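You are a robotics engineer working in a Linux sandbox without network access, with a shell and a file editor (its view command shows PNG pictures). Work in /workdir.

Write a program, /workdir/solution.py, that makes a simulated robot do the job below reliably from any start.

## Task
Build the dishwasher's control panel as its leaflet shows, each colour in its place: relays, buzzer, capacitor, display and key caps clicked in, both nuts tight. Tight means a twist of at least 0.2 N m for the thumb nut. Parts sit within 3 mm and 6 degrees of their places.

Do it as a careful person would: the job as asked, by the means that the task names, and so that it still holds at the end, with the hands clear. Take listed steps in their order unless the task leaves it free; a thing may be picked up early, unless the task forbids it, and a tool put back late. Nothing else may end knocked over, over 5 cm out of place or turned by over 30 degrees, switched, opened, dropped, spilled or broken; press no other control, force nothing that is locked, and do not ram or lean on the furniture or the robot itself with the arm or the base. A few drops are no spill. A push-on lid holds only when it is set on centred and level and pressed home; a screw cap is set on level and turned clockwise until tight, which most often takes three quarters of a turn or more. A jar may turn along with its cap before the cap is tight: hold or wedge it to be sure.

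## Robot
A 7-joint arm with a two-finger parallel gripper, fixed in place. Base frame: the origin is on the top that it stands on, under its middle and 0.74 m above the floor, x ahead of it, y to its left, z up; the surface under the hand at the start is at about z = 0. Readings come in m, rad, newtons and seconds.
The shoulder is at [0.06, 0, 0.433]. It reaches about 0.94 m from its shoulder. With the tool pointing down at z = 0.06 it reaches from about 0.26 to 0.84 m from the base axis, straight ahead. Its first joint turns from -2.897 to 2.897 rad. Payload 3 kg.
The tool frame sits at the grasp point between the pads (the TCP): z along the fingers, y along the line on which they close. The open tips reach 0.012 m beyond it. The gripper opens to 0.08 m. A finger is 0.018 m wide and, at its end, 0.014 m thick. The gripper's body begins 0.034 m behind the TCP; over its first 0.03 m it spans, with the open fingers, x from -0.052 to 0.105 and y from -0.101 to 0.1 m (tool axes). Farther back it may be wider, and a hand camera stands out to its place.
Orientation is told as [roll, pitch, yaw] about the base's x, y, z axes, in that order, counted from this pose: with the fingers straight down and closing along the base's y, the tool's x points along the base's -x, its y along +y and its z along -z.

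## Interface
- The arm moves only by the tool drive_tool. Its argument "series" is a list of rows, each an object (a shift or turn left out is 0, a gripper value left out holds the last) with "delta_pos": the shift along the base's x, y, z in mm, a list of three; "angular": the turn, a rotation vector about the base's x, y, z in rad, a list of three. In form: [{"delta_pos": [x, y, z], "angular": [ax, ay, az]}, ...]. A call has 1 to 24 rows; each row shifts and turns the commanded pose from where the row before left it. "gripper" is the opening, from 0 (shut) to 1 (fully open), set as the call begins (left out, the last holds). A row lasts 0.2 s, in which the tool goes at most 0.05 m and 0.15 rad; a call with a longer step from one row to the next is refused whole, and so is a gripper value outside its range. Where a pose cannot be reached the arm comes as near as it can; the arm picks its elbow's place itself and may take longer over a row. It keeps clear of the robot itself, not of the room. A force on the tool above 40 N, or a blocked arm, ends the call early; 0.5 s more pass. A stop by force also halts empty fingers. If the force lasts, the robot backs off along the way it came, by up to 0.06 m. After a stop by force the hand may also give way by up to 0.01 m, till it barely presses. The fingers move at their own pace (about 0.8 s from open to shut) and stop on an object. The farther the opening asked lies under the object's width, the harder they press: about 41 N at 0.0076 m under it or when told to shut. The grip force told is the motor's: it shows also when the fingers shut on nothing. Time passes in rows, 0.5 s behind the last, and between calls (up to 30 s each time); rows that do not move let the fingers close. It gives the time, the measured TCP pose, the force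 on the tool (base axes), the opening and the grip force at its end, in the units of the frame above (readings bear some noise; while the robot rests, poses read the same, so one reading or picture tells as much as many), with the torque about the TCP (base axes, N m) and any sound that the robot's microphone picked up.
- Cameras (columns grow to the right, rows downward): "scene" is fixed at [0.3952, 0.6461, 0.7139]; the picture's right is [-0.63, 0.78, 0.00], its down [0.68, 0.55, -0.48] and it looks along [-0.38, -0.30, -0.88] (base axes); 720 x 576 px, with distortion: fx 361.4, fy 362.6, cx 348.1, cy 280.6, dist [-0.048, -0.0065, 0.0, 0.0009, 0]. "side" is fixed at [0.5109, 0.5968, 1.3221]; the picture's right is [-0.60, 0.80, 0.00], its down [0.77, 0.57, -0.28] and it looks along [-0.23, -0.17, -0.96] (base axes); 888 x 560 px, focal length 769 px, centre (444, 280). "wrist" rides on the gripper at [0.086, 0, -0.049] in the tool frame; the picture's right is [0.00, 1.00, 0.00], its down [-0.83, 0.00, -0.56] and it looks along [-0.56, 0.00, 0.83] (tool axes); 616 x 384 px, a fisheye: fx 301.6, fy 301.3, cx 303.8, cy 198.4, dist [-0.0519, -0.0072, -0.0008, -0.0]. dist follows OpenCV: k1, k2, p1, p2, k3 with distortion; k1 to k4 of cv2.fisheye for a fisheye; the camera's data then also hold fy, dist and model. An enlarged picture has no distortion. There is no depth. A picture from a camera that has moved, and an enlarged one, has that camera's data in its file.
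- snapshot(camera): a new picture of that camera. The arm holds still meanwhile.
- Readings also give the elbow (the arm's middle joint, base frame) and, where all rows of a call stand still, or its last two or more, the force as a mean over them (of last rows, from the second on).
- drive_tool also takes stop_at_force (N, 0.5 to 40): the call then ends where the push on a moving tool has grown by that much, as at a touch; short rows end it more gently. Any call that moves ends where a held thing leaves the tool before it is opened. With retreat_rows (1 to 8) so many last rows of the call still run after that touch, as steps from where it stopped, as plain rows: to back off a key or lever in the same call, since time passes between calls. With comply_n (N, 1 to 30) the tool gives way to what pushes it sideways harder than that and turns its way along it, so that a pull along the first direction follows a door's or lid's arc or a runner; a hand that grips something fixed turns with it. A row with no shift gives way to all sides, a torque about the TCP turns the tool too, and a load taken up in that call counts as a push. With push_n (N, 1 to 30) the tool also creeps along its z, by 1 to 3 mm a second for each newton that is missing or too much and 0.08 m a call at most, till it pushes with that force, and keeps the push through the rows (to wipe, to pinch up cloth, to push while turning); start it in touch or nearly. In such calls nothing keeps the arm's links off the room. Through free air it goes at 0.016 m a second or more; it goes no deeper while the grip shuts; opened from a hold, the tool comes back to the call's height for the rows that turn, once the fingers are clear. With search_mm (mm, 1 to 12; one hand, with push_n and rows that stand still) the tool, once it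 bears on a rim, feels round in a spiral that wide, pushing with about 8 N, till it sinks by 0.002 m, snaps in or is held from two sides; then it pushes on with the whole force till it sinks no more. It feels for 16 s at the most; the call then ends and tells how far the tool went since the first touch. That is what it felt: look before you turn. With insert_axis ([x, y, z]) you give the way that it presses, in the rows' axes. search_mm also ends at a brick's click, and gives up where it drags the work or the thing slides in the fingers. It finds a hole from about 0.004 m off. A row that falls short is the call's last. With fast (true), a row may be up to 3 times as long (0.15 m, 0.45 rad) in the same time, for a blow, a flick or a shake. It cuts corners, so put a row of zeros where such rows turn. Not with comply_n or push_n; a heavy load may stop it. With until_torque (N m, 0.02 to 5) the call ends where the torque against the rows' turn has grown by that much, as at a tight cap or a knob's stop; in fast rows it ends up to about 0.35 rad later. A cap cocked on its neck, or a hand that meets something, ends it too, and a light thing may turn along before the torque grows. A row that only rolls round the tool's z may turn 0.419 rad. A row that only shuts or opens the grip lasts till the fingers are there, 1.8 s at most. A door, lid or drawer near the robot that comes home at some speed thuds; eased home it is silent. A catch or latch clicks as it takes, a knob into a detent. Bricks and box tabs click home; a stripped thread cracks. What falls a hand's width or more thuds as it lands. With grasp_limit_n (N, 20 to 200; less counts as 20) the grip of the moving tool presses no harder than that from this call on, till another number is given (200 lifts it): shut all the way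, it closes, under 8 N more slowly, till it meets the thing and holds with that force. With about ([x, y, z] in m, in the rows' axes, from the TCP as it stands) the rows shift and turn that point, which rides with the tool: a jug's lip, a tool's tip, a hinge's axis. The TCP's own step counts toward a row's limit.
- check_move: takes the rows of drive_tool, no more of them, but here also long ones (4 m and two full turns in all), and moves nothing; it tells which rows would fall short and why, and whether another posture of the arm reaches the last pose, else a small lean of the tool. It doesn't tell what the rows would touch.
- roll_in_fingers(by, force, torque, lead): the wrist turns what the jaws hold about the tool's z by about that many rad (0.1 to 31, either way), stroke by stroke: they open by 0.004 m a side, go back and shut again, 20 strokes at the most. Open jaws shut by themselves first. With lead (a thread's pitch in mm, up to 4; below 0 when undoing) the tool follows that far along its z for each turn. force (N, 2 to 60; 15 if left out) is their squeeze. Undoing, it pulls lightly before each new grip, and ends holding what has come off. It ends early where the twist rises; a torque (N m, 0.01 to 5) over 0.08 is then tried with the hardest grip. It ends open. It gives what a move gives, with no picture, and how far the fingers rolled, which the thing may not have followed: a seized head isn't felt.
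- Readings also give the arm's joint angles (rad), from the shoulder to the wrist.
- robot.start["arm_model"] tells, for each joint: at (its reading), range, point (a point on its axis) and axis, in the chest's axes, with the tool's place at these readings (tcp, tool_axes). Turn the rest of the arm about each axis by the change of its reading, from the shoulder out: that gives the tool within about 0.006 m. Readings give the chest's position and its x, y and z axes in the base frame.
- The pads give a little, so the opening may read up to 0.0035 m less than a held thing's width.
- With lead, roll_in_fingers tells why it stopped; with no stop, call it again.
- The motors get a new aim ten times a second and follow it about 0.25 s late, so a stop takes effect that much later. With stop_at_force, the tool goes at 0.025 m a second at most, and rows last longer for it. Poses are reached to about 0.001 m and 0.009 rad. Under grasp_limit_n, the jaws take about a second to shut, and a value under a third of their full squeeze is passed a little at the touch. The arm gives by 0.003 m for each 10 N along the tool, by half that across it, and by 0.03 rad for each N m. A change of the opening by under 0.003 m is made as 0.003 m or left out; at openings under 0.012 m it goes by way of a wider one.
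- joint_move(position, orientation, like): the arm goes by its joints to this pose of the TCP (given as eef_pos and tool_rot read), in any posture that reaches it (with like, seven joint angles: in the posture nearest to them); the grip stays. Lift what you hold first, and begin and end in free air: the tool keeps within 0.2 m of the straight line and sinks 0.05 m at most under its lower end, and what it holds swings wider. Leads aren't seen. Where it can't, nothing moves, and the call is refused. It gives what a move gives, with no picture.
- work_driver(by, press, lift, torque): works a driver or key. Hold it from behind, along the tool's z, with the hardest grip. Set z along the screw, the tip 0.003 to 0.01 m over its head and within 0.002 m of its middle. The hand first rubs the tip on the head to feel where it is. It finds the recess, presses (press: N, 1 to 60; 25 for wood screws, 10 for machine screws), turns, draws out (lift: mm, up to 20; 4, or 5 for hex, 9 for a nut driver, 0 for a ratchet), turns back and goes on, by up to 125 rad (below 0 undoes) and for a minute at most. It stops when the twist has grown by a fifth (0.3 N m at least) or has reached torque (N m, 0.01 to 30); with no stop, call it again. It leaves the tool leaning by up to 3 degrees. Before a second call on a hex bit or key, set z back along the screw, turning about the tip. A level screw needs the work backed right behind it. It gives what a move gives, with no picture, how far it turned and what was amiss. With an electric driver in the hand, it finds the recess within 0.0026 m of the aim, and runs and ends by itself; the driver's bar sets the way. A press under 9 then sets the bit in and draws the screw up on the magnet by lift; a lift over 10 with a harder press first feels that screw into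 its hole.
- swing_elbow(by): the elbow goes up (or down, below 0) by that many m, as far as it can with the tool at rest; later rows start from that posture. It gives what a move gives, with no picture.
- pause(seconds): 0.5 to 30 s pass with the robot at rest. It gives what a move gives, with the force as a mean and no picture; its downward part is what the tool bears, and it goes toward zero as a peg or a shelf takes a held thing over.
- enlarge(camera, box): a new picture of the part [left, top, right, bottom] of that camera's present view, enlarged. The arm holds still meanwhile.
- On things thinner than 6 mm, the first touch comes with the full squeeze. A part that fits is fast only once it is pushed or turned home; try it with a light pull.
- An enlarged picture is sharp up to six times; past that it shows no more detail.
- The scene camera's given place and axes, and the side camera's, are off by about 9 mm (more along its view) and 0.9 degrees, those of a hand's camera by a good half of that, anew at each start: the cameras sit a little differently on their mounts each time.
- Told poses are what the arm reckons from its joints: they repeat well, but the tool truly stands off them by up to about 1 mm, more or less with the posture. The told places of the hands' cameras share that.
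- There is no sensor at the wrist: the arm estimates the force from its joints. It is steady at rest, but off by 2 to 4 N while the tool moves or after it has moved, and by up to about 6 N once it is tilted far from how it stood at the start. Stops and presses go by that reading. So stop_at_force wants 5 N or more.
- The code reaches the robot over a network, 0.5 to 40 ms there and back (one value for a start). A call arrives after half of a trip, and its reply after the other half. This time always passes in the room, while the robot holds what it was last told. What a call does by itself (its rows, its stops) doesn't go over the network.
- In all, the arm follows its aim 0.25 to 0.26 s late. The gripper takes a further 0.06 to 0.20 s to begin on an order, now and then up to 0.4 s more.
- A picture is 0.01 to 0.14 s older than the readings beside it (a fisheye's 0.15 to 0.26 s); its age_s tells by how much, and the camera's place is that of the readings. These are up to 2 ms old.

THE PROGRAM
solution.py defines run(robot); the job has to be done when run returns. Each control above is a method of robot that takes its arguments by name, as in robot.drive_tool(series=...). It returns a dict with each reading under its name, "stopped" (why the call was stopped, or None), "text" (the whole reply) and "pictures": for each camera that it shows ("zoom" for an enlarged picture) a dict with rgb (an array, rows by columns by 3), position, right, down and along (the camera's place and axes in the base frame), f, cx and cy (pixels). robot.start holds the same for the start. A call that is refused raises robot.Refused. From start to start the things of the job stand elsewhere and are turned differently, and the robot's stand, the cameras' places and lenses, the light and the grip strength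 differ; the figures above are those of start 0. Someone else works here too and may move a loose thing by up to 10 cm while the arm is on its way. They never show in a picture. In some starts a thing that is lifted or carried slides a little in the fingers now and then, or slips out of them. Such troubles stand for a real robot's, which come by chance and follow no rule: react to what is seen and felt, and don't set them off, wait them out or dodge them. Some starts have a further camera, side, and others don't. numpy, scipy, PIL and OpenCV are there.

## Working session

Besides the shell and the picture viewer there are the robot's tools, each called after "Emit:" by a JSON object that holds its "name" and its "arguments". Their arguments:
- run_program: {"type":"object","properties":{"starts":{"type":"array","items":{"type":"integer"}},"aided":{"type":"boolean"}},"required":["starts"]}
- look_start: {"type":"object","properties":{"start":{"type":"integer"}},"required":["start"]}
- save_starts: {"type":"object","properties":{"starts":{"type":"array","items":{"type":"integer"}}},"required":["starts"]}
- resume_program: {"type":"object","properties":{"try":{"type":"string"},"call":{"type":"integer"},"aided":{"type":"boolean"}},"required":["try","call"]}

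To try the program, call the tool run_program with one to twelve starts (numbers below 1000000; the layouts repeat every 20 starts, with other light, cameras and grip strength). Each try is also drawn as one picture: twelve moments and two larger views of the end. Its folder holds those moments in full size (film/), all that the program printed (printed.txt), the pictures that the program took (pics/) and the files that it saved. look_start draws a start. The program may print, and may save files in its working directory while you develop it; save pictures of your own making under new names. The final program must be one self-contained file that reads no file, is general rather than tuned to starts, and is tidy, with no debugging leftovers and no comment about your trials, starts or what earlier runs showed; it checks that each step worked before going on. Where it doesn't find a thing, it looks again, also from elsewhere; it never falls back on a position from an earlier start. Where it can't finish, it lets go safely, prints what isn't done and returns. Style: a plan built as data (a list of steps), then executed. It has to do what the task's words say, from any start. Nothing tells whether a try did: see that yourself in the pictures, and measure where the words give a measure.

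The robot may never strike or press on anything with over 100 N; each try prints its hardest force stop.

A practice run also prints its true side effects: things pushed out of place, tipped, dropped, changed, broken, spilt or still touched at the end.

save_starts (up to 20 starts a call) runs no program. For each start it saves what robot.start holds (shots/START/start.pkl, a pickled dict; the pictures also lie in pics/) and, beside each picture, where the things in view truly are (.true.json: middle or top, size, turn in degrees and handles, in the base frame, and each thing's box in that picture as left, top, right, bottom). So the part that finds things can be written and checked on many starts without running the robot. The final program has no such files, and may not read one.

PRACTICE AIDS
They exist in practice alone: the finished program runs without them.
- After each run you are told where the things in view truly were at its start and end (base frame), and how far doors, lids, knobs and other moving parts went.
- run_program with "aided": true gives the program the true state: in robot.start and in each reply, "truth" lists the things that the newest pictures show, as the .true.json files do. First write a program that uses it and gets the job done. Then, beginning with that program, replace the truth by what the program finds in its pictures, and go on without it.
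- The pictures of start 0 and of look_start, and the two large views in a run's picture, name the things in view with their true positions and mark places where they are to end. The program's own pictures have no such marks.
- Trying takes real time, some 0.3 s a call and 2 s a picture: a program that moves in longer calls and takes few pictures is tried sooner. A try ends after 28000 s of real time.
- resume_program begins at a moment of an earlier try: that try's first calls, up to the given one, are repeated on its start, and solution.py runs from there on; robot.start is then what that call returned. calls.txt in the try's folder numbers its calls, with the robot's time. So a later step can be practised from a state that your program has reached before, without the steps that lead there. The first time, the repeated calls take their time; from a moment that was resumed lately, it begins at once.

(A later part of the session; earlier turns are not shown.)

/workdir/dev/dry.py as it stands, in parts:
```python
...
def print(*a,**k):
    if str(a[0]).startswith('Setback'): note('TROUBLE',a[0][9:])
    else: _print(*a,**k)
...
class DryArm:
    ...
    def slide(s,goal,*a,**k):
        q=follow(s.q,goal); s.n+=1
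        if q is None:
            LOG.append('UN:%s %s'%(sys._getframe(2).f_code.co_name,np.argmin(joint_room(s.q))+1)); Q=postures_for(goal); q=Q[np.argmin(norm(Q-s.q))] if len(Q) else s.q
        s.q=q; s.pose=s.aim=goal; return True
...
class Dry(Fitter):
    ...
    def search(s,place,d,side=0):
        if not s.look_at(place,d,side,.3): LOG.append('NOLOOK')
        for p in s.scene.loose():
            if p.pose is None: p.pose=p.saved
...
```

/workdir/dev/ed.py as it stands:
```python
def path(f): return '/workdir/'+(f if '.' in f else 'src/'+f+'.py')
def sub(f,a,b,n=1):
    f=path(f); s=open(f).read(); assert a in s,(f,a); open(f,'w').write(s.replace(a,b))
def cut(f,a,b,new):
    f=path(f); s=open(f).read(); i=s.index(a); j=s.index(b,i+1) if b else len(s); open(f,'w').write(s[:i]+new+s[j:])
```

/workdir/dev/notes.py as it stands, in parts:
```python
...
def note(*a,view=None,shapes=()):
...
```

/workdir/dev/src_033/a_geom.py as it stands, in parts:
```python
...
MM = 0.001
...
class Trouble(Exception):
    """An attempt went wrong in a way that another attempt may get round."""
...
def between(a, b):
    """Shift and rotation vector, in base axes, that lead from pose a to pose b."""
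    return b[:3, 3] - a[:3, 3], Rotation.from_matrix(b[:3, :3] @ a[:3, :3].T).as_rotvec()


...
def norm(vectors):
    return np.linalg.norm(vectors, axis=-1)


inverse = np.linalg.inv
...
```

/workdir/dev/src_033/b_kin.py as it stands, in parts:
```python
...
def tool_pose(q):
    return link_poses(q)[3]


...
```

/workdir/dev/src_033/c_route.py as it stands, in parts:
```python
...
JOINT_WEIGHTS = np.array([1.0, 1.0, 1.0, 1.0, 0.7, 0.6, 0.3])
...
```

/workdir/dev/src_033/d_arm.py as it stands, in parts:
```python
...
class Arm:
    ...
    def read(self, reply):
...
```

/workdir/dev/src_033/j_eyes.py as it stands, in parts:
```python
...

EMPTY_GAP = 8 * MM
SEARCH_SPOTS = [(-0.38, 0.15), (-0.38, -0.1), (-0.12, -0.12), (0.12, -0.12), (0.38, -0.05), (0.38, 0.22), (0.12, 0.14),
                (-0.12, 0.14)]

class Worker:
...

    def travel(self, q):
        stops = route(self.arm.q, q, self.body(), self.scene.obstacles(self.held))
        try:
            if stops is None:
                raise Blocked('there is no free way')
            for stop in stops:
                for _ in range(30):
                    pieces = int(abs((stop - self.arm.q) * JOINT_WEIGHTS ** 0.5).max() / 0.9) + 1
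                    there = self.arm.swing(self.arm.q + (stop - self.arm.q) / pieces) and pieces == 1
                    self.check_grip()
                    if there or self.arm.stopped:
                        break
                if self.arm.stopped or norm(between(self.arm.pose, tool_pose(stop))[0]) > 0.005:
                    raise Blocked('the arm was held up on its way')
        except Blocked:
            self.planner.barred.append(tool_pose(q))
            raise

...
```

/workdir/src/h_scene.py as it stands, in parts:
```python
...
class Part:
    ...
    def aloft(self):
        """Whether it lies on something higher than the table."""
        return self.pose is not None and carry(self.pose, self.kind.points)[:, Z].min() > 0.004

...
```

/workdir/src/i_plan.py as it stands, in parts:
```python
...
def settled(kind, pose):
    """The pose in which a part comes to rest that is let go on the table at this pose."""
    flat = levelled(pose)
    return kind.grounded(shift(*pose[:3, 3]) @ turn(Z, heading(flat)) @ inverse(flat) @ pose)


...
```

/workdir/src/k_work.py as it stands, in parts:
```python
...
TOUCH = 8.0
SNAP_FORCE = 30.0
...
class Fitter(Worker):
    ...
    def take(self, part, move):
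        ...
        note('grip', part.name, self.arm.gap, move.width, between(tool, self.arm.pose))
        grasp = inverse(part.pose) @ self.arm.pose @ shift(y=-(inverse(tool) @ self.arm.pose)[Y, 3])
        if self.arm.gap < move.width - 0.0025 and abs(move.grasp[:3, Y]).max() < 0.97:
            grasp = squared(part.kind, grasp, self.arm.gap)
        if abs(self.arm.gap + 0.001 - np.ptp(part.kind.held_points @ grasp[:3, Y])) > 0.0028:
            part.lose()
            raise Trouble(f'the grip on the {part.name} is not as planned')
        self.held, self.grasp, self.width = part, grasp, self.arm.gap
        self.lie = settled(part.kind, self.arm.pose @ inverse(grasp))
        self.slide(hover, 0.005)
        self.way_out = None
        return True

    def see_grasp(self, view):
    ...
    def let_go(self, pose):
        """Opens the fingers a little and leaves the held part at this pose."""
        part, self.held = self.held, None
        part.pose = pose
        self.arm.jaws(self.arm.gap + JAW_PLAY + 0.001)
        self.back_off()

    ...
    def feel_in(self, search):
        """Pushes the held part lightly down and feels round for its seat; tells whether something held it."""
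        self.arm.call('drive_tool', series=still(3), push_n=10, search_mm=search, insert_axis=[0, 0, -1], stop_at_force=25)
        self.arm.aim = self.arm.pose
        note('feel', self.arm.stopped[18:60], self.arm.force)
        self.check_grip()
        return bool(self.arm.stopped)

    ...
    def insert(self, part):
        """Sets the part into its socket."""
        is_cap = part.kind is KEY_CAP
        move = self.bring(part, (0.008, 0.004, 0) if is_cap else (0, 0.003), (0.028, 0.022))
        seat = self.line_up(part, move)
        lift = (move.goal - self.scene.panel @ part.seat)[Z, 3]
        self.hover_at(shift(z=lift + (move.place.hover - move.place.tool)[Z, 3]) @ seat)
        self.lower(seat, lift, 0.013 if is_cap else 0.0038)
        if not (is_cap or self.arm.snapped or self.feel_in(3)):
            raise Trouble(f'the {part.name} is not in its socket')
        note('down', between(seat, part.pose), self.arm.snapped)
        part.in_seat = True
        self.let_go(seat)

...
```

```bash
cd /workdir; python3 - <<'E'
import glob,re
for d in sorted(glob.glob('runs/03[1-5]_start*')):
    try: L=open(d+'/log.txt').read().split('\n')
    except: continue
    out=[]
    for i,l in enumerate(L):
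        if 'TROUBLE' in l and 'does not click' in l and 'cap ' in l:
            for j in range(i+1,min(i+12,len(L))):
                m=re.search(r'grip (\w+) key cap (\S+) (\S+)',L[j])
                if m:
                    nxt=' '.join(L[j+1:j+3])
                    f=re.search(r'limit at (\d+)',nxt)
                    out.append(f"{m[1][0]}{float(m[2])*1000:.1f}/{float(m[3])*1000:.1f}"+('!'+f[1] if f else '')+('S' if 'slipped' in nxt else '')+('T' if 'turned in' in nxt else '')+('N' if 'not as planned' in nxt else ''))
                    break
    print(d[5:],' '.join(out))
E
```

```text
031_start23 y18.8/20.0 p14.8/16.0 g14.8/16.0
031_start28 r18.9/20.0 w19.9/21.3S
031_start33 r19.0/20.0 p15.1/16.0 p15.1/16.0 g15.3/16.0
031_start38 r18.7/20.0 y14.7/16.0 p14.9/16.0
031_start41 
031_start46 p14.9/16.0 g14.9/16.0
032_start43 w20.0/21.3!129 w20.0/21.3!126S w20.0/21.3S
032_start45 r14.9/16.0 w14.9/16.0 g19.8/21.3S g19.5/21.3S
032_start47 r14.8/16.0 y14.8/16.0 p14.8/16.0 g14.8/16.0
032_start51 y14.9/16.0
032_start52 w14.6/16.0
032_start54 y23.8/24.2 g24.2/24.2
032_start55 p24.2/24.2 g24.2/24.2
032_start56 
033_start42 r15.0/16.0 w15.0/16.0 y15.0/16.0 p23.5/24.2
033_start44 r14.6/16.0 w14.6/16.0 g14.6/16.0
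033_start48 r18.7/20.0 w24.1/24.2 w24.1/24.2 y24.1/24.2
033_start50 r15.0/16.0S p15.0/16.0 g15.2/16.0
033_start53 r18.7/20.0 w24.1/24.2 g15.0/16.0
033_start57 p15.0/16.0 g15.0/16.0
033_start58 r18.6/20.0 y24.0/24.2
033_start59 r14.8/16.0 w14.8/16.0 g14.8/16.0
033_start61 r18.9/20.0 y15.1/16.0
033_start63 w23.9/24.2T w24.2/24.2 p14.9/16.0 g14.9/16.0
035_start102 
035_start103 w24.2/24.2 y24.2/24.2 p14.9/16.0
035_start104 r14.7/16.0 w14.7/16.0 g14.7/16.0
035_start106 r14.8/16.0 w14.8/16.0 p14.8/16.0
035_start107 r14.7/16.0 y14.7/16.0 p14.7/16.0 g14.7/16.0 g14.7/16.0
035_start108 r19.0/20.0 w24.1/24.2 w24.1/24.2 y24.5/24.2T
```

```bash
cd /workdir; cat src/f_things.py; python3 - <<'E'
L=[l.split() for l in open('runs/034_start108/calls.txt')]
# compact view of calls with durations
s=''
prev=0
for n,t,_,c in L:
    t=float(t); d=t-prev; prev=t
    if c=='drive_tool' and d>6: s+=f' [{n}:d{d:.1f}]'
print(s)
E
```

```text
# ---------------------------------------------------------------- the things (mm, in the panel's axes)

STUDS = ((-118, -4), (118, 18))
STUD_TOP = 63.5
KEYS = [(-22 + 30 * k, -23) for k in range(5)]
WINDOW = (-72, -23)
RELAYS = [(-94 + 30 * k, 21) for k in range(3)]


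def block(x, y, length, width, z0, z1):
    return x - length / 2, x + length / 2, y - width / 2, y + width / 2, z0, z1


HOUSING = Drawing(
    Boxes.spanning(block(0, 0, 300, 120, 0, 5.8), *(block(0, s * 48.5, 270, 3, 0, 24) for s in (-1, 1)),
                   *(block(s * 133.5, 0, 3, 100, 0, 24) for s in (-1, 1)),
                   *(block(0, s * 36, 200, 6, 0, 18) for s in (-1, 1)), *(block(*s, 8, 8, 0, STUD_TOP) for s in STUDS)),
    np.vstack([frame(0, 0, 300, 120, 5.8, 8), frame(0, 0, 270, 100, 24, 8), frame(0, 0, 264, 94, 24, 8),
               *(frame(0, s * 36, 200, 6, 18, 10) for s in (-1, 1)),
               *(ring(*s, 3, STUD_TOP, 16) for s in STUDS), *(ring(*s, 8, 18, 16) for s in STUDS)]))
HOUSING_BULK = HOUSING.boxes + Boxes.spanning(block(0, 0, 270, 100, 0, 24))
BOARD_DRAWING = Drawing(
    Boxes.spanning(block(0, 0, 256, 88, 0, 2.5), block(4, 17, 26, 28, 0, 23.7), block(-64, 21, 85, 33, 0, 7.5),
                   block(*WINDOW, 55, 27, 0, 8.6), block(46, 21, 27, 27, 0, 7.5), block(83, 21, 19, 19, 0, 9.6),
                   *(block(*key, 14, 12, 0, 14.5) for key in KEYS)),
    np.vstack([frame(0, 0, 256, 88, 2.5, 8), frame(4, 17, 26, 28, 23.7), *(ring(*s, 4.7, 2.5) for s in STUDS),
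               *(frame(*key, 14, 12, 14.5) for key in KEYS), ring(46, 21, 11.3, 7.5), ring(46, 21, 13.85, 7.5),
               ring(83, 21, 7.3, 9.6), ring(83, 21, 9.85, 9.6),
               *(frame(*relay, 20.8 + w, 28.8 + w, 7.5) for relay in RELAYS for w in (0, 4)),
               *(frame(*WINDOW, 50.8 + w, 22.8 + w, 8.6) for w in (0, 4))]))
FASCIA_DRAWING = Drawing(
    Boxes.spanning(block(0, 0, 270, 100, 0, 27), block(0, 16, 80, 14, 0, 41)),
    np.vstack([frame(0, 0, 270, 99.6, 27, 8), frame(0, 0, 270, 99.6, 0, 12), frame(0, 15.6, 78.8, 14.2, 41),
               frame(*WINDOW, 48, 19.2, 27), *(frame(*key, 21.2, 17.2, 27, 4) for key in KEYS),
               *(ring(*s, 4.5, 27) for s in STUDS)]))


def rounded_box(size, edge):
    half = np.array(size) / 2
    tips = np.vstack([np.eye(3), (1 - np.eye(3)) * 0.5 ** 0.5, np.full((1, 3), 3 ** -0.5)])
    hull = (CORNERS[:, None] * (half - edge + edge * tips)).reshape(-1, 3)
    return Solid(Boxes(np.eye(4)[None], half[None] * MM), hull * MM)


def turned(*profile):
    """A solid of revolution from (radius, z) pairs."""
    half = abs(np.array(profile)).max(0)[[0, 0, 1]]
    return Solid(Boxes(np.eye(4)[None], half[None] * MM), np.vstack([ring(0, 0, r, z, 32)[:, :3] for r, z in profile]))


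def grid(xs, ys, z):
    return np.array([(x, y, z) for x in xs for y in ys]) * MM


def upright(pose):
    return abs(pose[Z, Z]) > 0.9


@dataclass(eq=False)
class Kind:
    """A kind of part.

    spins is the number of turns about z at which it fits its seat, ups its axes that may point up when
    it lies, the usual one first, grip the box that the pads may hold, mark the brighter and the
    darker points that tell how it lies, and parallax how far along the tool's x it sits off its
    outline when it is held.
    """
    shape: object
    spins: int
    ups: tuple = (Z,)
    grip: Boxes = None
    mark: tuple = None
    parallax: float = 0.7 * MM

    def __post_init__(self):
        self.round = self.spins > 2
        self.small = isinstance(self.shape, Solid)
        self.grip = self.grip or self.shape.boxes
        self.points = self.shape.hull if self.small else self.shape.boxes.corners().reshape(-1, 3)
        self.held_points = self.points if self.small else self.grip.corners()[0]
        lies = {X: turn(Y, np.pi / 2), Y: turn(X, np.pi / 2), Z: np.eye(4)}
        self.rests = [self.grounded(lies[up]) for up in self.ups]

    def grounded(self, pose):
        """The pose raised or lowered till the part touches the table."""
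        return shift(z=-carry(pose, self.points)[..., Z].min(-1)) @ pose

    def lookalikes(self, pose):
        """The pose, and the one that is rolled onto the next long side or, for a nut, turned over."""
        along = int(np.argmax(self.shape.boxes.halves[0]))
        if self is NUT:
            return [pose, pose @ turn(X, np.pi)]
        if self.round or abs(pose[Z, along]) > 0.5:
            return [pose]
        rolled = pose @ turn(along, np.pi / 2)
        return [pose, shift(z=(self.grounded(rolled) - self.grounded(pose))[Z, 3]) @ rolled]


def dot(inner, outer, z):
    return ring(0, 0, inner, z, 12)[:, :3], ring(0, 0, outer, z, 12)[:, :3]


def core(z0, z1):
    return Boxes.spanning(block(0, 0, 6, 6, z0, z1))


BOARD = Kind(BOARD_DRAWING, 1, grip=Boxes.spanning(block(4, 17, 26, 28, 2.5, 23.7)), parallax=0)
FASCIA = Kind(FASCIA_DRAWING, 1, grip=Boxes.spanning(block(0, 16, 80, 15, 27, 41)), parallax=0)
RELAY = Kind(rounded_box((20, 28, 21), 1), 2, (Z, X, Y))
KEY_CAP = Kind(rounded_box((20, 16, 28), 1.5), 2, (Y, X, Z))
DISPLAY = Kind(rounded_box((50, 22, 24), 0.3), 1, (Z, Y, X),
               mark=(grid(np.arange(2, 6), (-5.6, 0, 5.6), 12), grid(np.arange(2, 6), (-8.6, 8.6), 12)))
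BUZZER = Kind(turned((11, 7.5), (10.5, 8), (11, -7.5), (10.5, -8)), 24, (Z, Y), core(-8, 8), dot(0.7, 6, 8))
CAPACITOR = Kind(turned((5.5, 10.5), (7, 9), (7, -9), (5.5, -10.5)), 24, (Y, Z), core(-9, 9), dot(2.5, 6.4, 10.3))
NUT = Kind(turned((13.3, 7.5), (13.3, -0.5), (8, -7.5)), 24, (Z, Y), core(-0.5, 7.5), parallax=-1 * MM)

LEAFLET_SLOPE = turn(X, 54 * DEG)
LEAFLET = Drawing(Boxes.spanning((-210, 210, 0, 327, -150, 0)).at(LEAFLET_SLOPE),
                  frame(0, 163.5, 420, 327, 0, 8) @ np.kron(np.eye(2), LEAFLET_SLOPE[:3, :3].T))
LEAFLET_PLACE = shift(0, 0.234)
WALLS = Boxes.spanning((-1500, 1500, 410, 900, 0, 1500), (-1200, -565, -900, 900, 0, 1500))
OTHER_WORK = Boxes.spanning((580, 1500, -400, 900, 0, 150), (525, 580, -120, 60, 0, 25))
 [26:d17.3] [50:d6.6] [249:d6.2] [340:d7.7] [379:d7.1] [383:d7.5] [387:d6.8] [391:d6.3] [407:d8.3] [411:d7.1] [415:d6.7] [427:d8.4] [447:d6.2] [490:d6.3] [498:d6.3] [502:d6.7] [514:d7.9] [518:d7.6] [522:d7.1] [558:d8.1] [734:d17.1] [795:d7.2] [895:d10.4] [1004:d11.4] [1162:d11.0] [1166:d10.5] [1410:d10.7] [1502:d10.3] [1506:d10.4] [1542:d9.1] [1546:d8.3]
```

```bash
cd /workdir; grep -l "not in its socket" runs/0[23]*/printed.txt runs/0[23]*/log.txt 2>/dev/null; python3 - <<'E'
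import glob,re,numpy as np
rows=[]
for d in sorted(glob.glob('runs/0[23][0-9]_start*')):
    try: L=open(d+'/log.txt').read().split('\n')
    except: continue
    L=[l for l in L if 'REFUSED' not in l and ' STOP ' not in l and 'HEARD' not in l]
    for a,b,c in zip(L,L[1:],L[2:]):
        if ' lower ' in a and ' feel ' in b and ' down ' in c and 'key cap' not in a:
            v=lambda s:np.array(re.search(r'\[([^\]]*)\]mm',s)[1].split(),float)
            if v(a)[2]<3.8: rows.append((d[5:],a.split()[0],a.split()[2],v(a),v(c),'True' in c,'stopped' in a,b[b.index('feel')+5:][:20]))
print(len(rows),sum(r[5] for r in rows))
for r in rows:
    if r[3][2]>2.9 or r[3][2]-r[4][2]>2.6 or 'sank' not in r[7]: print(*r)
E
```

```text
158 56
022_start0 c72 black [-0.7  3.   3.1] [0.6 1.5 1.5] False True it sank and bears ag
022_start1 c294 capacitor [0.7 0.4 3. ] [0.5 1.4 1.9] False True it sank and bears ag
026_start35 c315 display [-1.5  1.   1.5] [-3.7  0.8 -4.8] False True it sank and bears ag
028_start41 c321 display [-0.4  2.3  0.3] [-3.2  4.   0.1] False False the force on the too
032_start43 c70 black [-0.2 -0.6  2.6] [-0.7  0.1 -0.6] True False it sank and bears ag
032_start43 c141 buzzer [-0.2  0.   2.6] [-0.5  0.1 -1.1] True False it sank and bears ag
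032_start43 c191 capacitor [0.  0.  2.4] [-1.2  0.5  1.8] False False the force on the too
032_start45 c430 display [0.1 0.3 2.2] [-1.5 -0.2  0.9] True True the force on the too
032_start47 c70 black [-0.  -0.4  3. ] [-0.7 -0.4  0.4] True False it sank and bears ag
032_start47 c94 blue [-0.3 -0.   3.1] [-0.1  0.7 -0.1] True False it sank and bears ag
032_start47 c232 capacitor [0.  0.  2.2] [0.1 0.2 1.7] False False the force on the too
032_start51 c188 capacitor [ 0.5 -0.3  2.9] [1.7 0.3 0.5] False False the force on the too
032_start54 c151 buzzer [-0.   0.5  2.4] [ 0.1 -0.1 -0.3] True False it sank and bears ag
032_start54 c199 capacitor [-0.1 -0.3  2.3] [0.6 0.7 2.2] False False the force on the too
032_start56 c149 buzzer [ 0.6 -0.1  3.1] [ 0.4  0.3 -0.3] True False it sank and bears ag
033_start44 c330 capacitor [-0.2 -0.1  3.2] [1.9 0.1 3.3] False True it sank and bears ag
033_start48 c148 buzzer [-0.4 -0.2  3. ] [-1.9 -0.3  1.9] False False it sank and bears ag
033_start50 c224 orange [ 1.1 -1.7  1.3] [ 1.1 -0.1 -1.6] False False it sank and bears ag
033_start50 c627 capacitor [0.3 0.4 1.7] [-0.1 -1.4  1.2] False False the force on the too
033_start53 c255 capacitor [-1.  -1.5  1.9] [ 0.1 -1.   0.5] False False the force on the too
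033_start53 c286 display [-0.6  0.5  2.5] [-1.2  0.7 -0.6] True False it sank and bears ag
033_start57 c260 display [ 0.8 -0.   0.4] [-0.8  1.5  0. ] False True the force on the too
033_start58 c165 orange [ 0.2 -0.2  1.3] [0.7 1.1 0.4] True True the force on the too
033_start58 c189 buzzer [-0.  -0.   3.2] [-0.4  0.   0.6] True False it sank and bears ag
033_start63 c125 orange [-0.   0.5  2.4] [-0.3  0.8 -0.6] True False it sank and bears ag
035_start107 c112 blue [ 0.1 -0.1  2.6] [-0.6 -0.  -0.6] True False it sank and bears ag
035_start107 c306 capacitor [0.  0.2 3. ] [1.1 0.9 1.9] False False the force on the too
```

```bash
cd /workdir; grep -H "STOP joint_move\|held up" runs/03[0-9]_start*/log.txt | grep -v "left the tool" | cut -c1-220; cat runs/034_start107/printed.txt; cat dev/t37.py; cat dev/t39.py
```

```text
Setback: the arm was held up on its way.
Setback: the arm was held up on its way.
Setback: the orange relay slipped out of the fingers.
Setback: the red key cap does not click in this way round.
Setback: the yellow key cap does not click in this way round.
Setback: the purple key cap does not click in this way round.
Setback: the purple key cap slipped out of the fingers.
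Setback: the purple key cap does not click in this way round.
Setback: the green key cap does not click in this way round.
The control panel is built.
exec(open('/workdir/solution.py').read())
import sys,glob,pickle,re,ast
np.set_printoptions(precision=1,suppress=True,linewidth=200)
for r in sys.argv[1:]:
    panel,lf=pickle.load(open(r+'/scene.pkl','rb'))
    calls={int(m.group(2)):int(m.group(1)) for m in (re.match(r'c(\d+) #(\d+)',l) for l in open(r+'/log.txt')) if m}
    last=None; out=[]
    for f in sorted(glob.glob(r+'/n*.pkl')):
        for o in pickle.load(open(f,'rb'))['truth'] or []:
            if 'leaflet' in o['name']:
                k=(tuple(o['centre']),o['yaw'])
                if k!=last: out.append((calls.get(int(f[-7:-4])),k))
                last=k
    c=None if lf is None else carry(lf,np.array([[0,.0961,.132]]))[0]*1000
    print(r[-10:],'est',c,None if lf is None else round(heading(lf)/DEG,1),out)
exec(open('/workdir/solution.py').read())
import sys,glob,pickle,re,ast
np.set_printoptions(precision=0,suppress=True,linewidth=200)
for r in sys.argv[1:]:
    try: L=open(r+'/log.txt').read().split('\n'); M={m[0]:m for m in map(ast.literal_eval,open(r+'/moves.txt'))}
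    except Exception: continue
    T={int(l.split()[0]):float(l.split()[1]) for l in open(r+'/calls.txt')}
    for i,l in enumerate(L):
        m=re.match(r'c(\d+) +TROUBLE (?:Setback: )?the (.*) slipped out of the fingers(?! \(test)',l)
        if not m: continue
        c=int(m.group(1)); g=max(int(re.match(r'c(\d+)',x).group(1)) for x in L[:i] if re.match(r'c\d+ +grip ',x))
        k=max(k for k in M if k<=c and (M[k][1]=='joint_move' or norm(np.array(M[k][2])-M[k][3])>.003))
        a,b=tool_pose(np.array(M[k][2]))[:3,3],tool_pose(np.array(M[k][3]))[:3,3]
        nxt=[x for x in L[i:i+60] if re.search(r'(sight|ledge) '+m.group(2),x) and 'None' not in x]
        f=re.search(r'\[([^\]]*)\]',nxt[0]) if nxt else None
        p=np.array(f.group(1).split(),float) if f else None
        print(r[5:],m.group(2)[:14].ljust(14),'calls after grip',c-g,'%.1fs'%(T[c]-T[g]),M[k][1][:5],'%.1fs'%(T[k]-T[k-1]),a*1000,b*1000,'found',p,None if p is None else round(norm(p[:2]-b[:2]*1000)))
```

```bash
cd /workdir; cat src/h_scene.py; cat src/b_kin.py | sed -n 1,99p
```

```text
# ---------------------------------------------------------------- what lies where

@dataclass(eq=False)
class Part:
    name: str
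    kind: Kind
    colour: str
    seat: np.ndarray
    pose: np.ndarray = None
    last_place: np.ndarray = None
    sureness: float = 0.0
    top_known: bool = False
    tumbled: bool = False
    in_seat: bool = False
    mounted: bool = False

    def lose(self):
        self.pose, self.last_place = None, self.pose[:3, 3] * [1, 1, 0]
        self.top_known = self.in_seat = False

    def ends_alike(self):
        """Whether nothing tells which end is its top."""
        return self.kind.small and not (self.top_known or self.kind.mark or self.kind is NUT)

    def rests(self):
        """The ways in which it may lie; a nut leaves its usual one only by a fall."""
        return self.kind.rests[:1 if self.kind is NUT and not self.tumbled else None]

    def aloft(self):
        """Whether it lies on something higher than the table."""
        return self.pose is not None and carry(self.pose, self.kind.points)[:, Z].min() > 0.004

    def boxes(self):
        return NOTHING if self.pose is None else self.kind.shape.boxes.at(self.pose)


class Scene:
    """The housing, the room and the parts, as far as they have been seen."""

    def __init__(self, parts):
        self.parts = parts
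        self.panel = None
        self.leaflet = None
        self.table_shade = None

    def stand_up(self):
        """The leaflet, which stands behind the housing."""
        if self.leaflet is None:
            return LEAFLET.boxes.grown(0.035).at(self.panel @ LEAFLET_PLACE)
        return LEAFLET.boxes.grown(0.003).at(self.leaflet)

    def room(self):
        if self.panel is None:
            return STAND
        return sum((part.boxes() for part in self.parts if part.mounted),
                   STAND + (HOUSING.boxes + WALLS + OTHER_WORK).at(self.panel) + self.stand_up())

    def obstacles(self, *without):
        return sum((part.boxes().grown(1.5 * MM) for part in self.loose() if part not in without), self.room())

    def ledges(self, place):
        """Points on the things near a place that a falling part may come down on, the nearest first."""
        things = sum((part.boxes() for part in self.parts), STAND[:1] + HOUSING.boxes.at(self.panel))
        steps, heights = np.arange(-150, 151, 10), np.arange(0, 0.102, 0.002)
        spots = place * [1, 1, 0] + grid(steps, steps, 0)
        spots[:, Z] = ((things.distance(spots[:, None] + np.outer(heights, UP)).min(-1) < 0.001) * heights).max(1)
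        spots = spots[spots[:, Z] > 0]
        return spots[np.argsort(norm(spots - place))]

    def loose(self):
        return [part for part in self.parts if not part.mounted]

    @staticmethod
    def ease(spots, obstacles):
        """High for places with much room round them and within easy reach."""
        reach = norm(spots[:, :2] - SHOULDER[:2])
        return np.minimum(obstacles.distance(spots).min(1), 0.13) - 0.6 * np.maximum(abs(reach - 0.46) - 0.08, 0)

    def open_spots(self, part, count=6):
        spots = carry(self.panel, grid(np.arange(-460, 461, 20), np.arange(-180, 301, 20), 10))
        obstacles = self.obstacles(part)
        merit = self.ease(spots, obstacles) - 0.08 * norm(spots - part.pose[:3, 3])
        merit[obstacles.distance(spots).min(1) < norm(part.kind.points).max() + 0.01] = -np.inf
        chosen = []
        while len(chosen) < count and np.isfinite(merit.max()):
            chosen.append(spots[np.argmax(merit)])
            merit[norm(spots - chosen[-1]) < 0.07] = -np.inf
        return np.reshape(chosen, (-1, 3))


# ---------------------------------------------------------------- the robot's body

SHOULDER = np.array([0.06, 0.0, 0.433])
UPPER_ARM = np.array([0.0825, 0.0, 0.316])
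FOREARM = np.array([-0.0825, 0.0, 0.384])
WRIST = np.array([-0.088, 0.0, 0.207])
JOINT_RANGE = np.array([[-2.862, 2.862], [-1.727, 1.727], [-2.862, 2.862], [0.105, 3.036],
                        [-2.862, 2.862], [-0.575, 3.124], [-3.647, 2.076]])


def link_poses(q):
    """Poses of the upper arm, the forearm, the wrist and the tool at the joint angles q."""
    q = np.moveaxis(q, -1, 0)
    upper = shift(*SHOULDER) @ turn(Z, q[0]) @ turn(Y, q[1]) @ turn(Z, q[2])
    fore = upper @ shift(*UPPER_ARM) @ turn(Y, q[3]) @ shift(*FOREARM) @ turn(Z, q[4])
    wrist = fore @ turn(Y, q[5])
    return upper, fore, wrist, wrist @ shift(*WRIST) @ turn(Z, q[6])


def tool_pose(q):
    return link_poses(q)[3]


def joint_room(q):
    return np.minimum(q - JOINT_RANGE[:, 0], JOINT_RANGE[:, 1] - q)


def outward(point):
    return np.r_[point[:2] - SHOULDER[:2], 0] / norm(point[:2] - SHOULDER[:2])


def within_reach(tools):
    """Which of the tool poses the stretched arm gets to."""
    x, y, z = np.moveaxis(carry(inverse(tools), SHOULDER[None])[..., 0, :], -1, 0)
    return np.hypot(np.hypot(x, y) - abs(WRIST[X]), z + WRIST[Z]) < norm(UPPER_ARM) + norm(FOREARM) - 0.004


def postures_for(tool, spacing=4 * DEG):
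    """All sets of joint angles that put the tool at this pose, sampled along the last joint."""
    q7 = np.arange(*JOINT_RANGE[6], spacing)
    wrist = tool @ turn(Z, -q7) @ shift(*-WRIST)
    span = wrist[:, :3, 3] - SHOULDER
    a, b = norm(UPPER_ARM), norm(FOREARM)
    bend = (norm(span) ** 2 - a * a - b * b) / (2 * a * b)
    q4 = (np.arctan2(UPPER_ARM[X], UPPER_ARM[Z]) - np.arctan2(FOREARM[X], FOREARM[Z])
          + np.arccos(bend.clip(-1, 1)))
    u = turn(Y, -q4)[:, :3, :3] @ UPPER_ARM + FOREARM
    w = np.einsum('nij,ni->nj', wrist[:, :3, :3], span)
    sine = -w[:, Y] / (u[:, X] + 1e-12)
    good = (abs(bend) < 1) & (abs(sine) < 1)
    q7, wrist, q4, u, w, first = (v[good] for v in (q7, wrist, q4, u, w, np.arcsin(sine.clip(-1, 1))))
    found = []
    for q5 in (first, wrap(np.pi - first)):
        q6 = wrap(np.arctan2(u[:, X] * np.cos(q5), u[:, Z]) - np.arctan2(w[:, X], w[:, Z]))
        r = wrist @ turn(Y, -q6) @ turn(Z, -q5) @ turn(Y, -q4)
        for s in (1, -1):
            found.append(np.c_[np.arctan2(s * r[:, 1, 2], s * r[:, 0, 2]), s * np.arccos(r[:, 2, 2].clip(-1, 1)),
                               np.arctan2(s * r[:, 2, 1], -s * r[:, 2, 0]), q4, q5, q6, q7])
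    found = np.concatenate(found)
    return found[joint_room(found).min(1) > 0]


def column(x, y, radius, z0, z1):
    """An upright cylinder as four crossed boxes; sizes in mm."""
    slat = Boxes.spanning((-radius, radius, -0.42 * radius, 0.42 * radius, z0, z1))
    return sum((slat.at(shift(x * MM, y * MM) @ turn(Z, k * np.pi / 4)) for k in range(4)), NOTHING)


STAND = (Boxes.spanning((-200, 146, -129, 213, 73, 100), (-95, 80, -95, 95, 100, 125), (-95, 60, -60, 60, 100, 200))
         + column(0, 0, 110, 0, 73) + column(60, 0, 89, 100, 200) + column(60, 0, 60, 200, 380)
         + column(-164, 169, 32, 100, 1200))
ARM_BALLS = [np.array(balls) * MM for balls in (
    [(0, 0, 150, 58), (10, 0, 220, 60), (60, 50, 290, 60), (82, 60, 316, 60), (82, -60, 316, 60)],
    [(0, -30, -340, 60), (0, 0, -280, 60), (0, 0, -220, 58), (0, 55, -180, 42), (0, 85, -130, 30),
     (0, 90, -80, 32), (0, 75, 0, 55)],
    [(0, 0, 0, 55), (-88, 0, -42, 48), (-88, 0, 10, 50), (-88, 0, 60, 48)])]
HUB_BALLS = np.array([(0, 70, 0, 60), (0, -70, 0, 60), (0, 0, 0, 58), (0, -30, -70, 58)]) * MM
PALM = (Boxes.spanning((-21, 21, -102, 102, -42, -34), (-26, 26, -102, 102, -60, -42), (-32, 32, -103, 103, -112, -60),
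                       (-52, -21, -19, 19, -84, -42), (26, 90, -12, 12, -98, -62), (-80, -40, -25, 25, -140, -110))
        + Boxes.spanning((-15, 15, -21, 21, -15, 16)).at(shift(0.0977, 0, -0.0645) @ turn(Y, -0.597)))
TIP = 12 * MM


def hand(opening):
    half = opening / 2 / MM
    finger = Boxes.spanning((-9, 9, half, half + 14, -8, 12), (-10, 10, half + 2, half + 20, -20, -8),
                            (-10.5, 10.5, half + 4, half + 26, -34, -20))
    return finger + finger.at(turn(Z, np.pi)) + PALM


def arm_clearance(q, obstacles):
    """For each posture the least gap between the arm's links and the obstacles or the shoulder."""
    centres = np.concatenate([carry(pose, balls[:, :3]) for pose, balls in zip(link_poses(q), ARM_BALLS)], 1)
    radii = np.concatenate(ARM_BALLS)[:, 3]
    hub = carry(shift(*SHOULDER) @ turn(Z, q[:, 0]), HUB_BALLS[:, :3])
    to_hub = norm(centres[:, -8:, None] - hub[:, None]) - radii[-8:, None] - HUB_BALLS[:, 3]
    return np.minimum((obstacles.distance(centres).min(2) - radii).min(1), to_hub.min((1, 2)))
```

```bash
cd /workdir; cp -r src dev/src_034; PYTHONPATH=dev python3 - <<'E'
from ed import *
sub('j_eyes',"""                for _ in range(30):
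                    pieces = int(abs((stop - self.arm.q) * JOINT_WEIGHTS ** 0.5).max() / 0.9) + 1
""","""                for _ in range(100):
                    pieces = self.pieces(stop)
""")
sub('j_eyes',"""    def travel(self, q):
""","""    def pieces(self, q):
        \"\"\"The number of joint moves to the posture q; short ones carry a small part gently.\"\"\"
        path = tool_pose(np.linspace(self.arm.q, q, 8))[:, :3, 3]
        carried = norm(np.diff(path, axis=0)).sum() if self.held and self.held.kind.small else 0
        return int(max(abs((q - self.arm.q) * JOINT_WEIGHTS ** 0.5).max() / 0.9, carried / CARRY_STEP)) + 1

    def travel(self, q):
""")
sub('j_eyes',"EMPTY_GAP = 8 * MM\n","EMPTY_GAP = 8 * MM\nCARRY_STEP = 30 * MM\n")
sub('k_work',"""        self.lie = settled(part.kind, self.arm.pose @ inverse(grasp))
        self.slide(hover, 0.005)
        self.way_out = None
        return True
""","""        self.lift(part, tool, hover)
        return True

    def lift(self, part, tool, hover):
        \"\"\"Lifts the gripped part; one that is stuck is let go again, to be pulled a little harder in another grip.\"\"\"
        pose = self.arm.pose @ inverse(self.grasp)
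        self.lie = settled(part.kind, pose)
        self.slide(hover, 0.0015 if part.aloft() else 0.005, stop_at_force=part.pull)
        if 'force' in self.arm.stopped:
            note('stuck', part.name, part.pull, between(tool, self.arm.pose), self.arm.force)
            part.pull = min(part.pull + 5, SNAP_FORCE)
            self.planner.barred.append(tool)
            self.slide(tool, 0.002, stop_at_force=TOUCH)
            self.let_go(pose)
            raise Trouble(f'the {part.name} is stuck')
        self.way_out = None
""")
sub('h_scene',"    sureness: float = 0.0\n","    sureness: float = 0.0\n    pull: float = 12.0\n")
sub('k_work',"""        if not (is_cap or self.arm.snapped or self.feel_in(3)):
            raise Trouble(f'the {part.name} is not in its socket')
""","")
E
python3 dev/build.py dev/notes.py; grep -n "def norm\|^norm" src/a_geom.py; cat dev/build.py
```

```text
2141 lines
78:def norm(vectors):
import sys,glob
src=''.join(open(f).read() for f in sorted(glob.glob('/workdir/src/[a-z]_*.py')))
if len(sys.argv)>1: src+='\n\n'+''.join(open(f).read() for f in sys.argv[1:])
open('/workdir/solution.py','w').write(src)
compile(src,'solution.py','exec'); print(src.count('\n'),'lines')
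```

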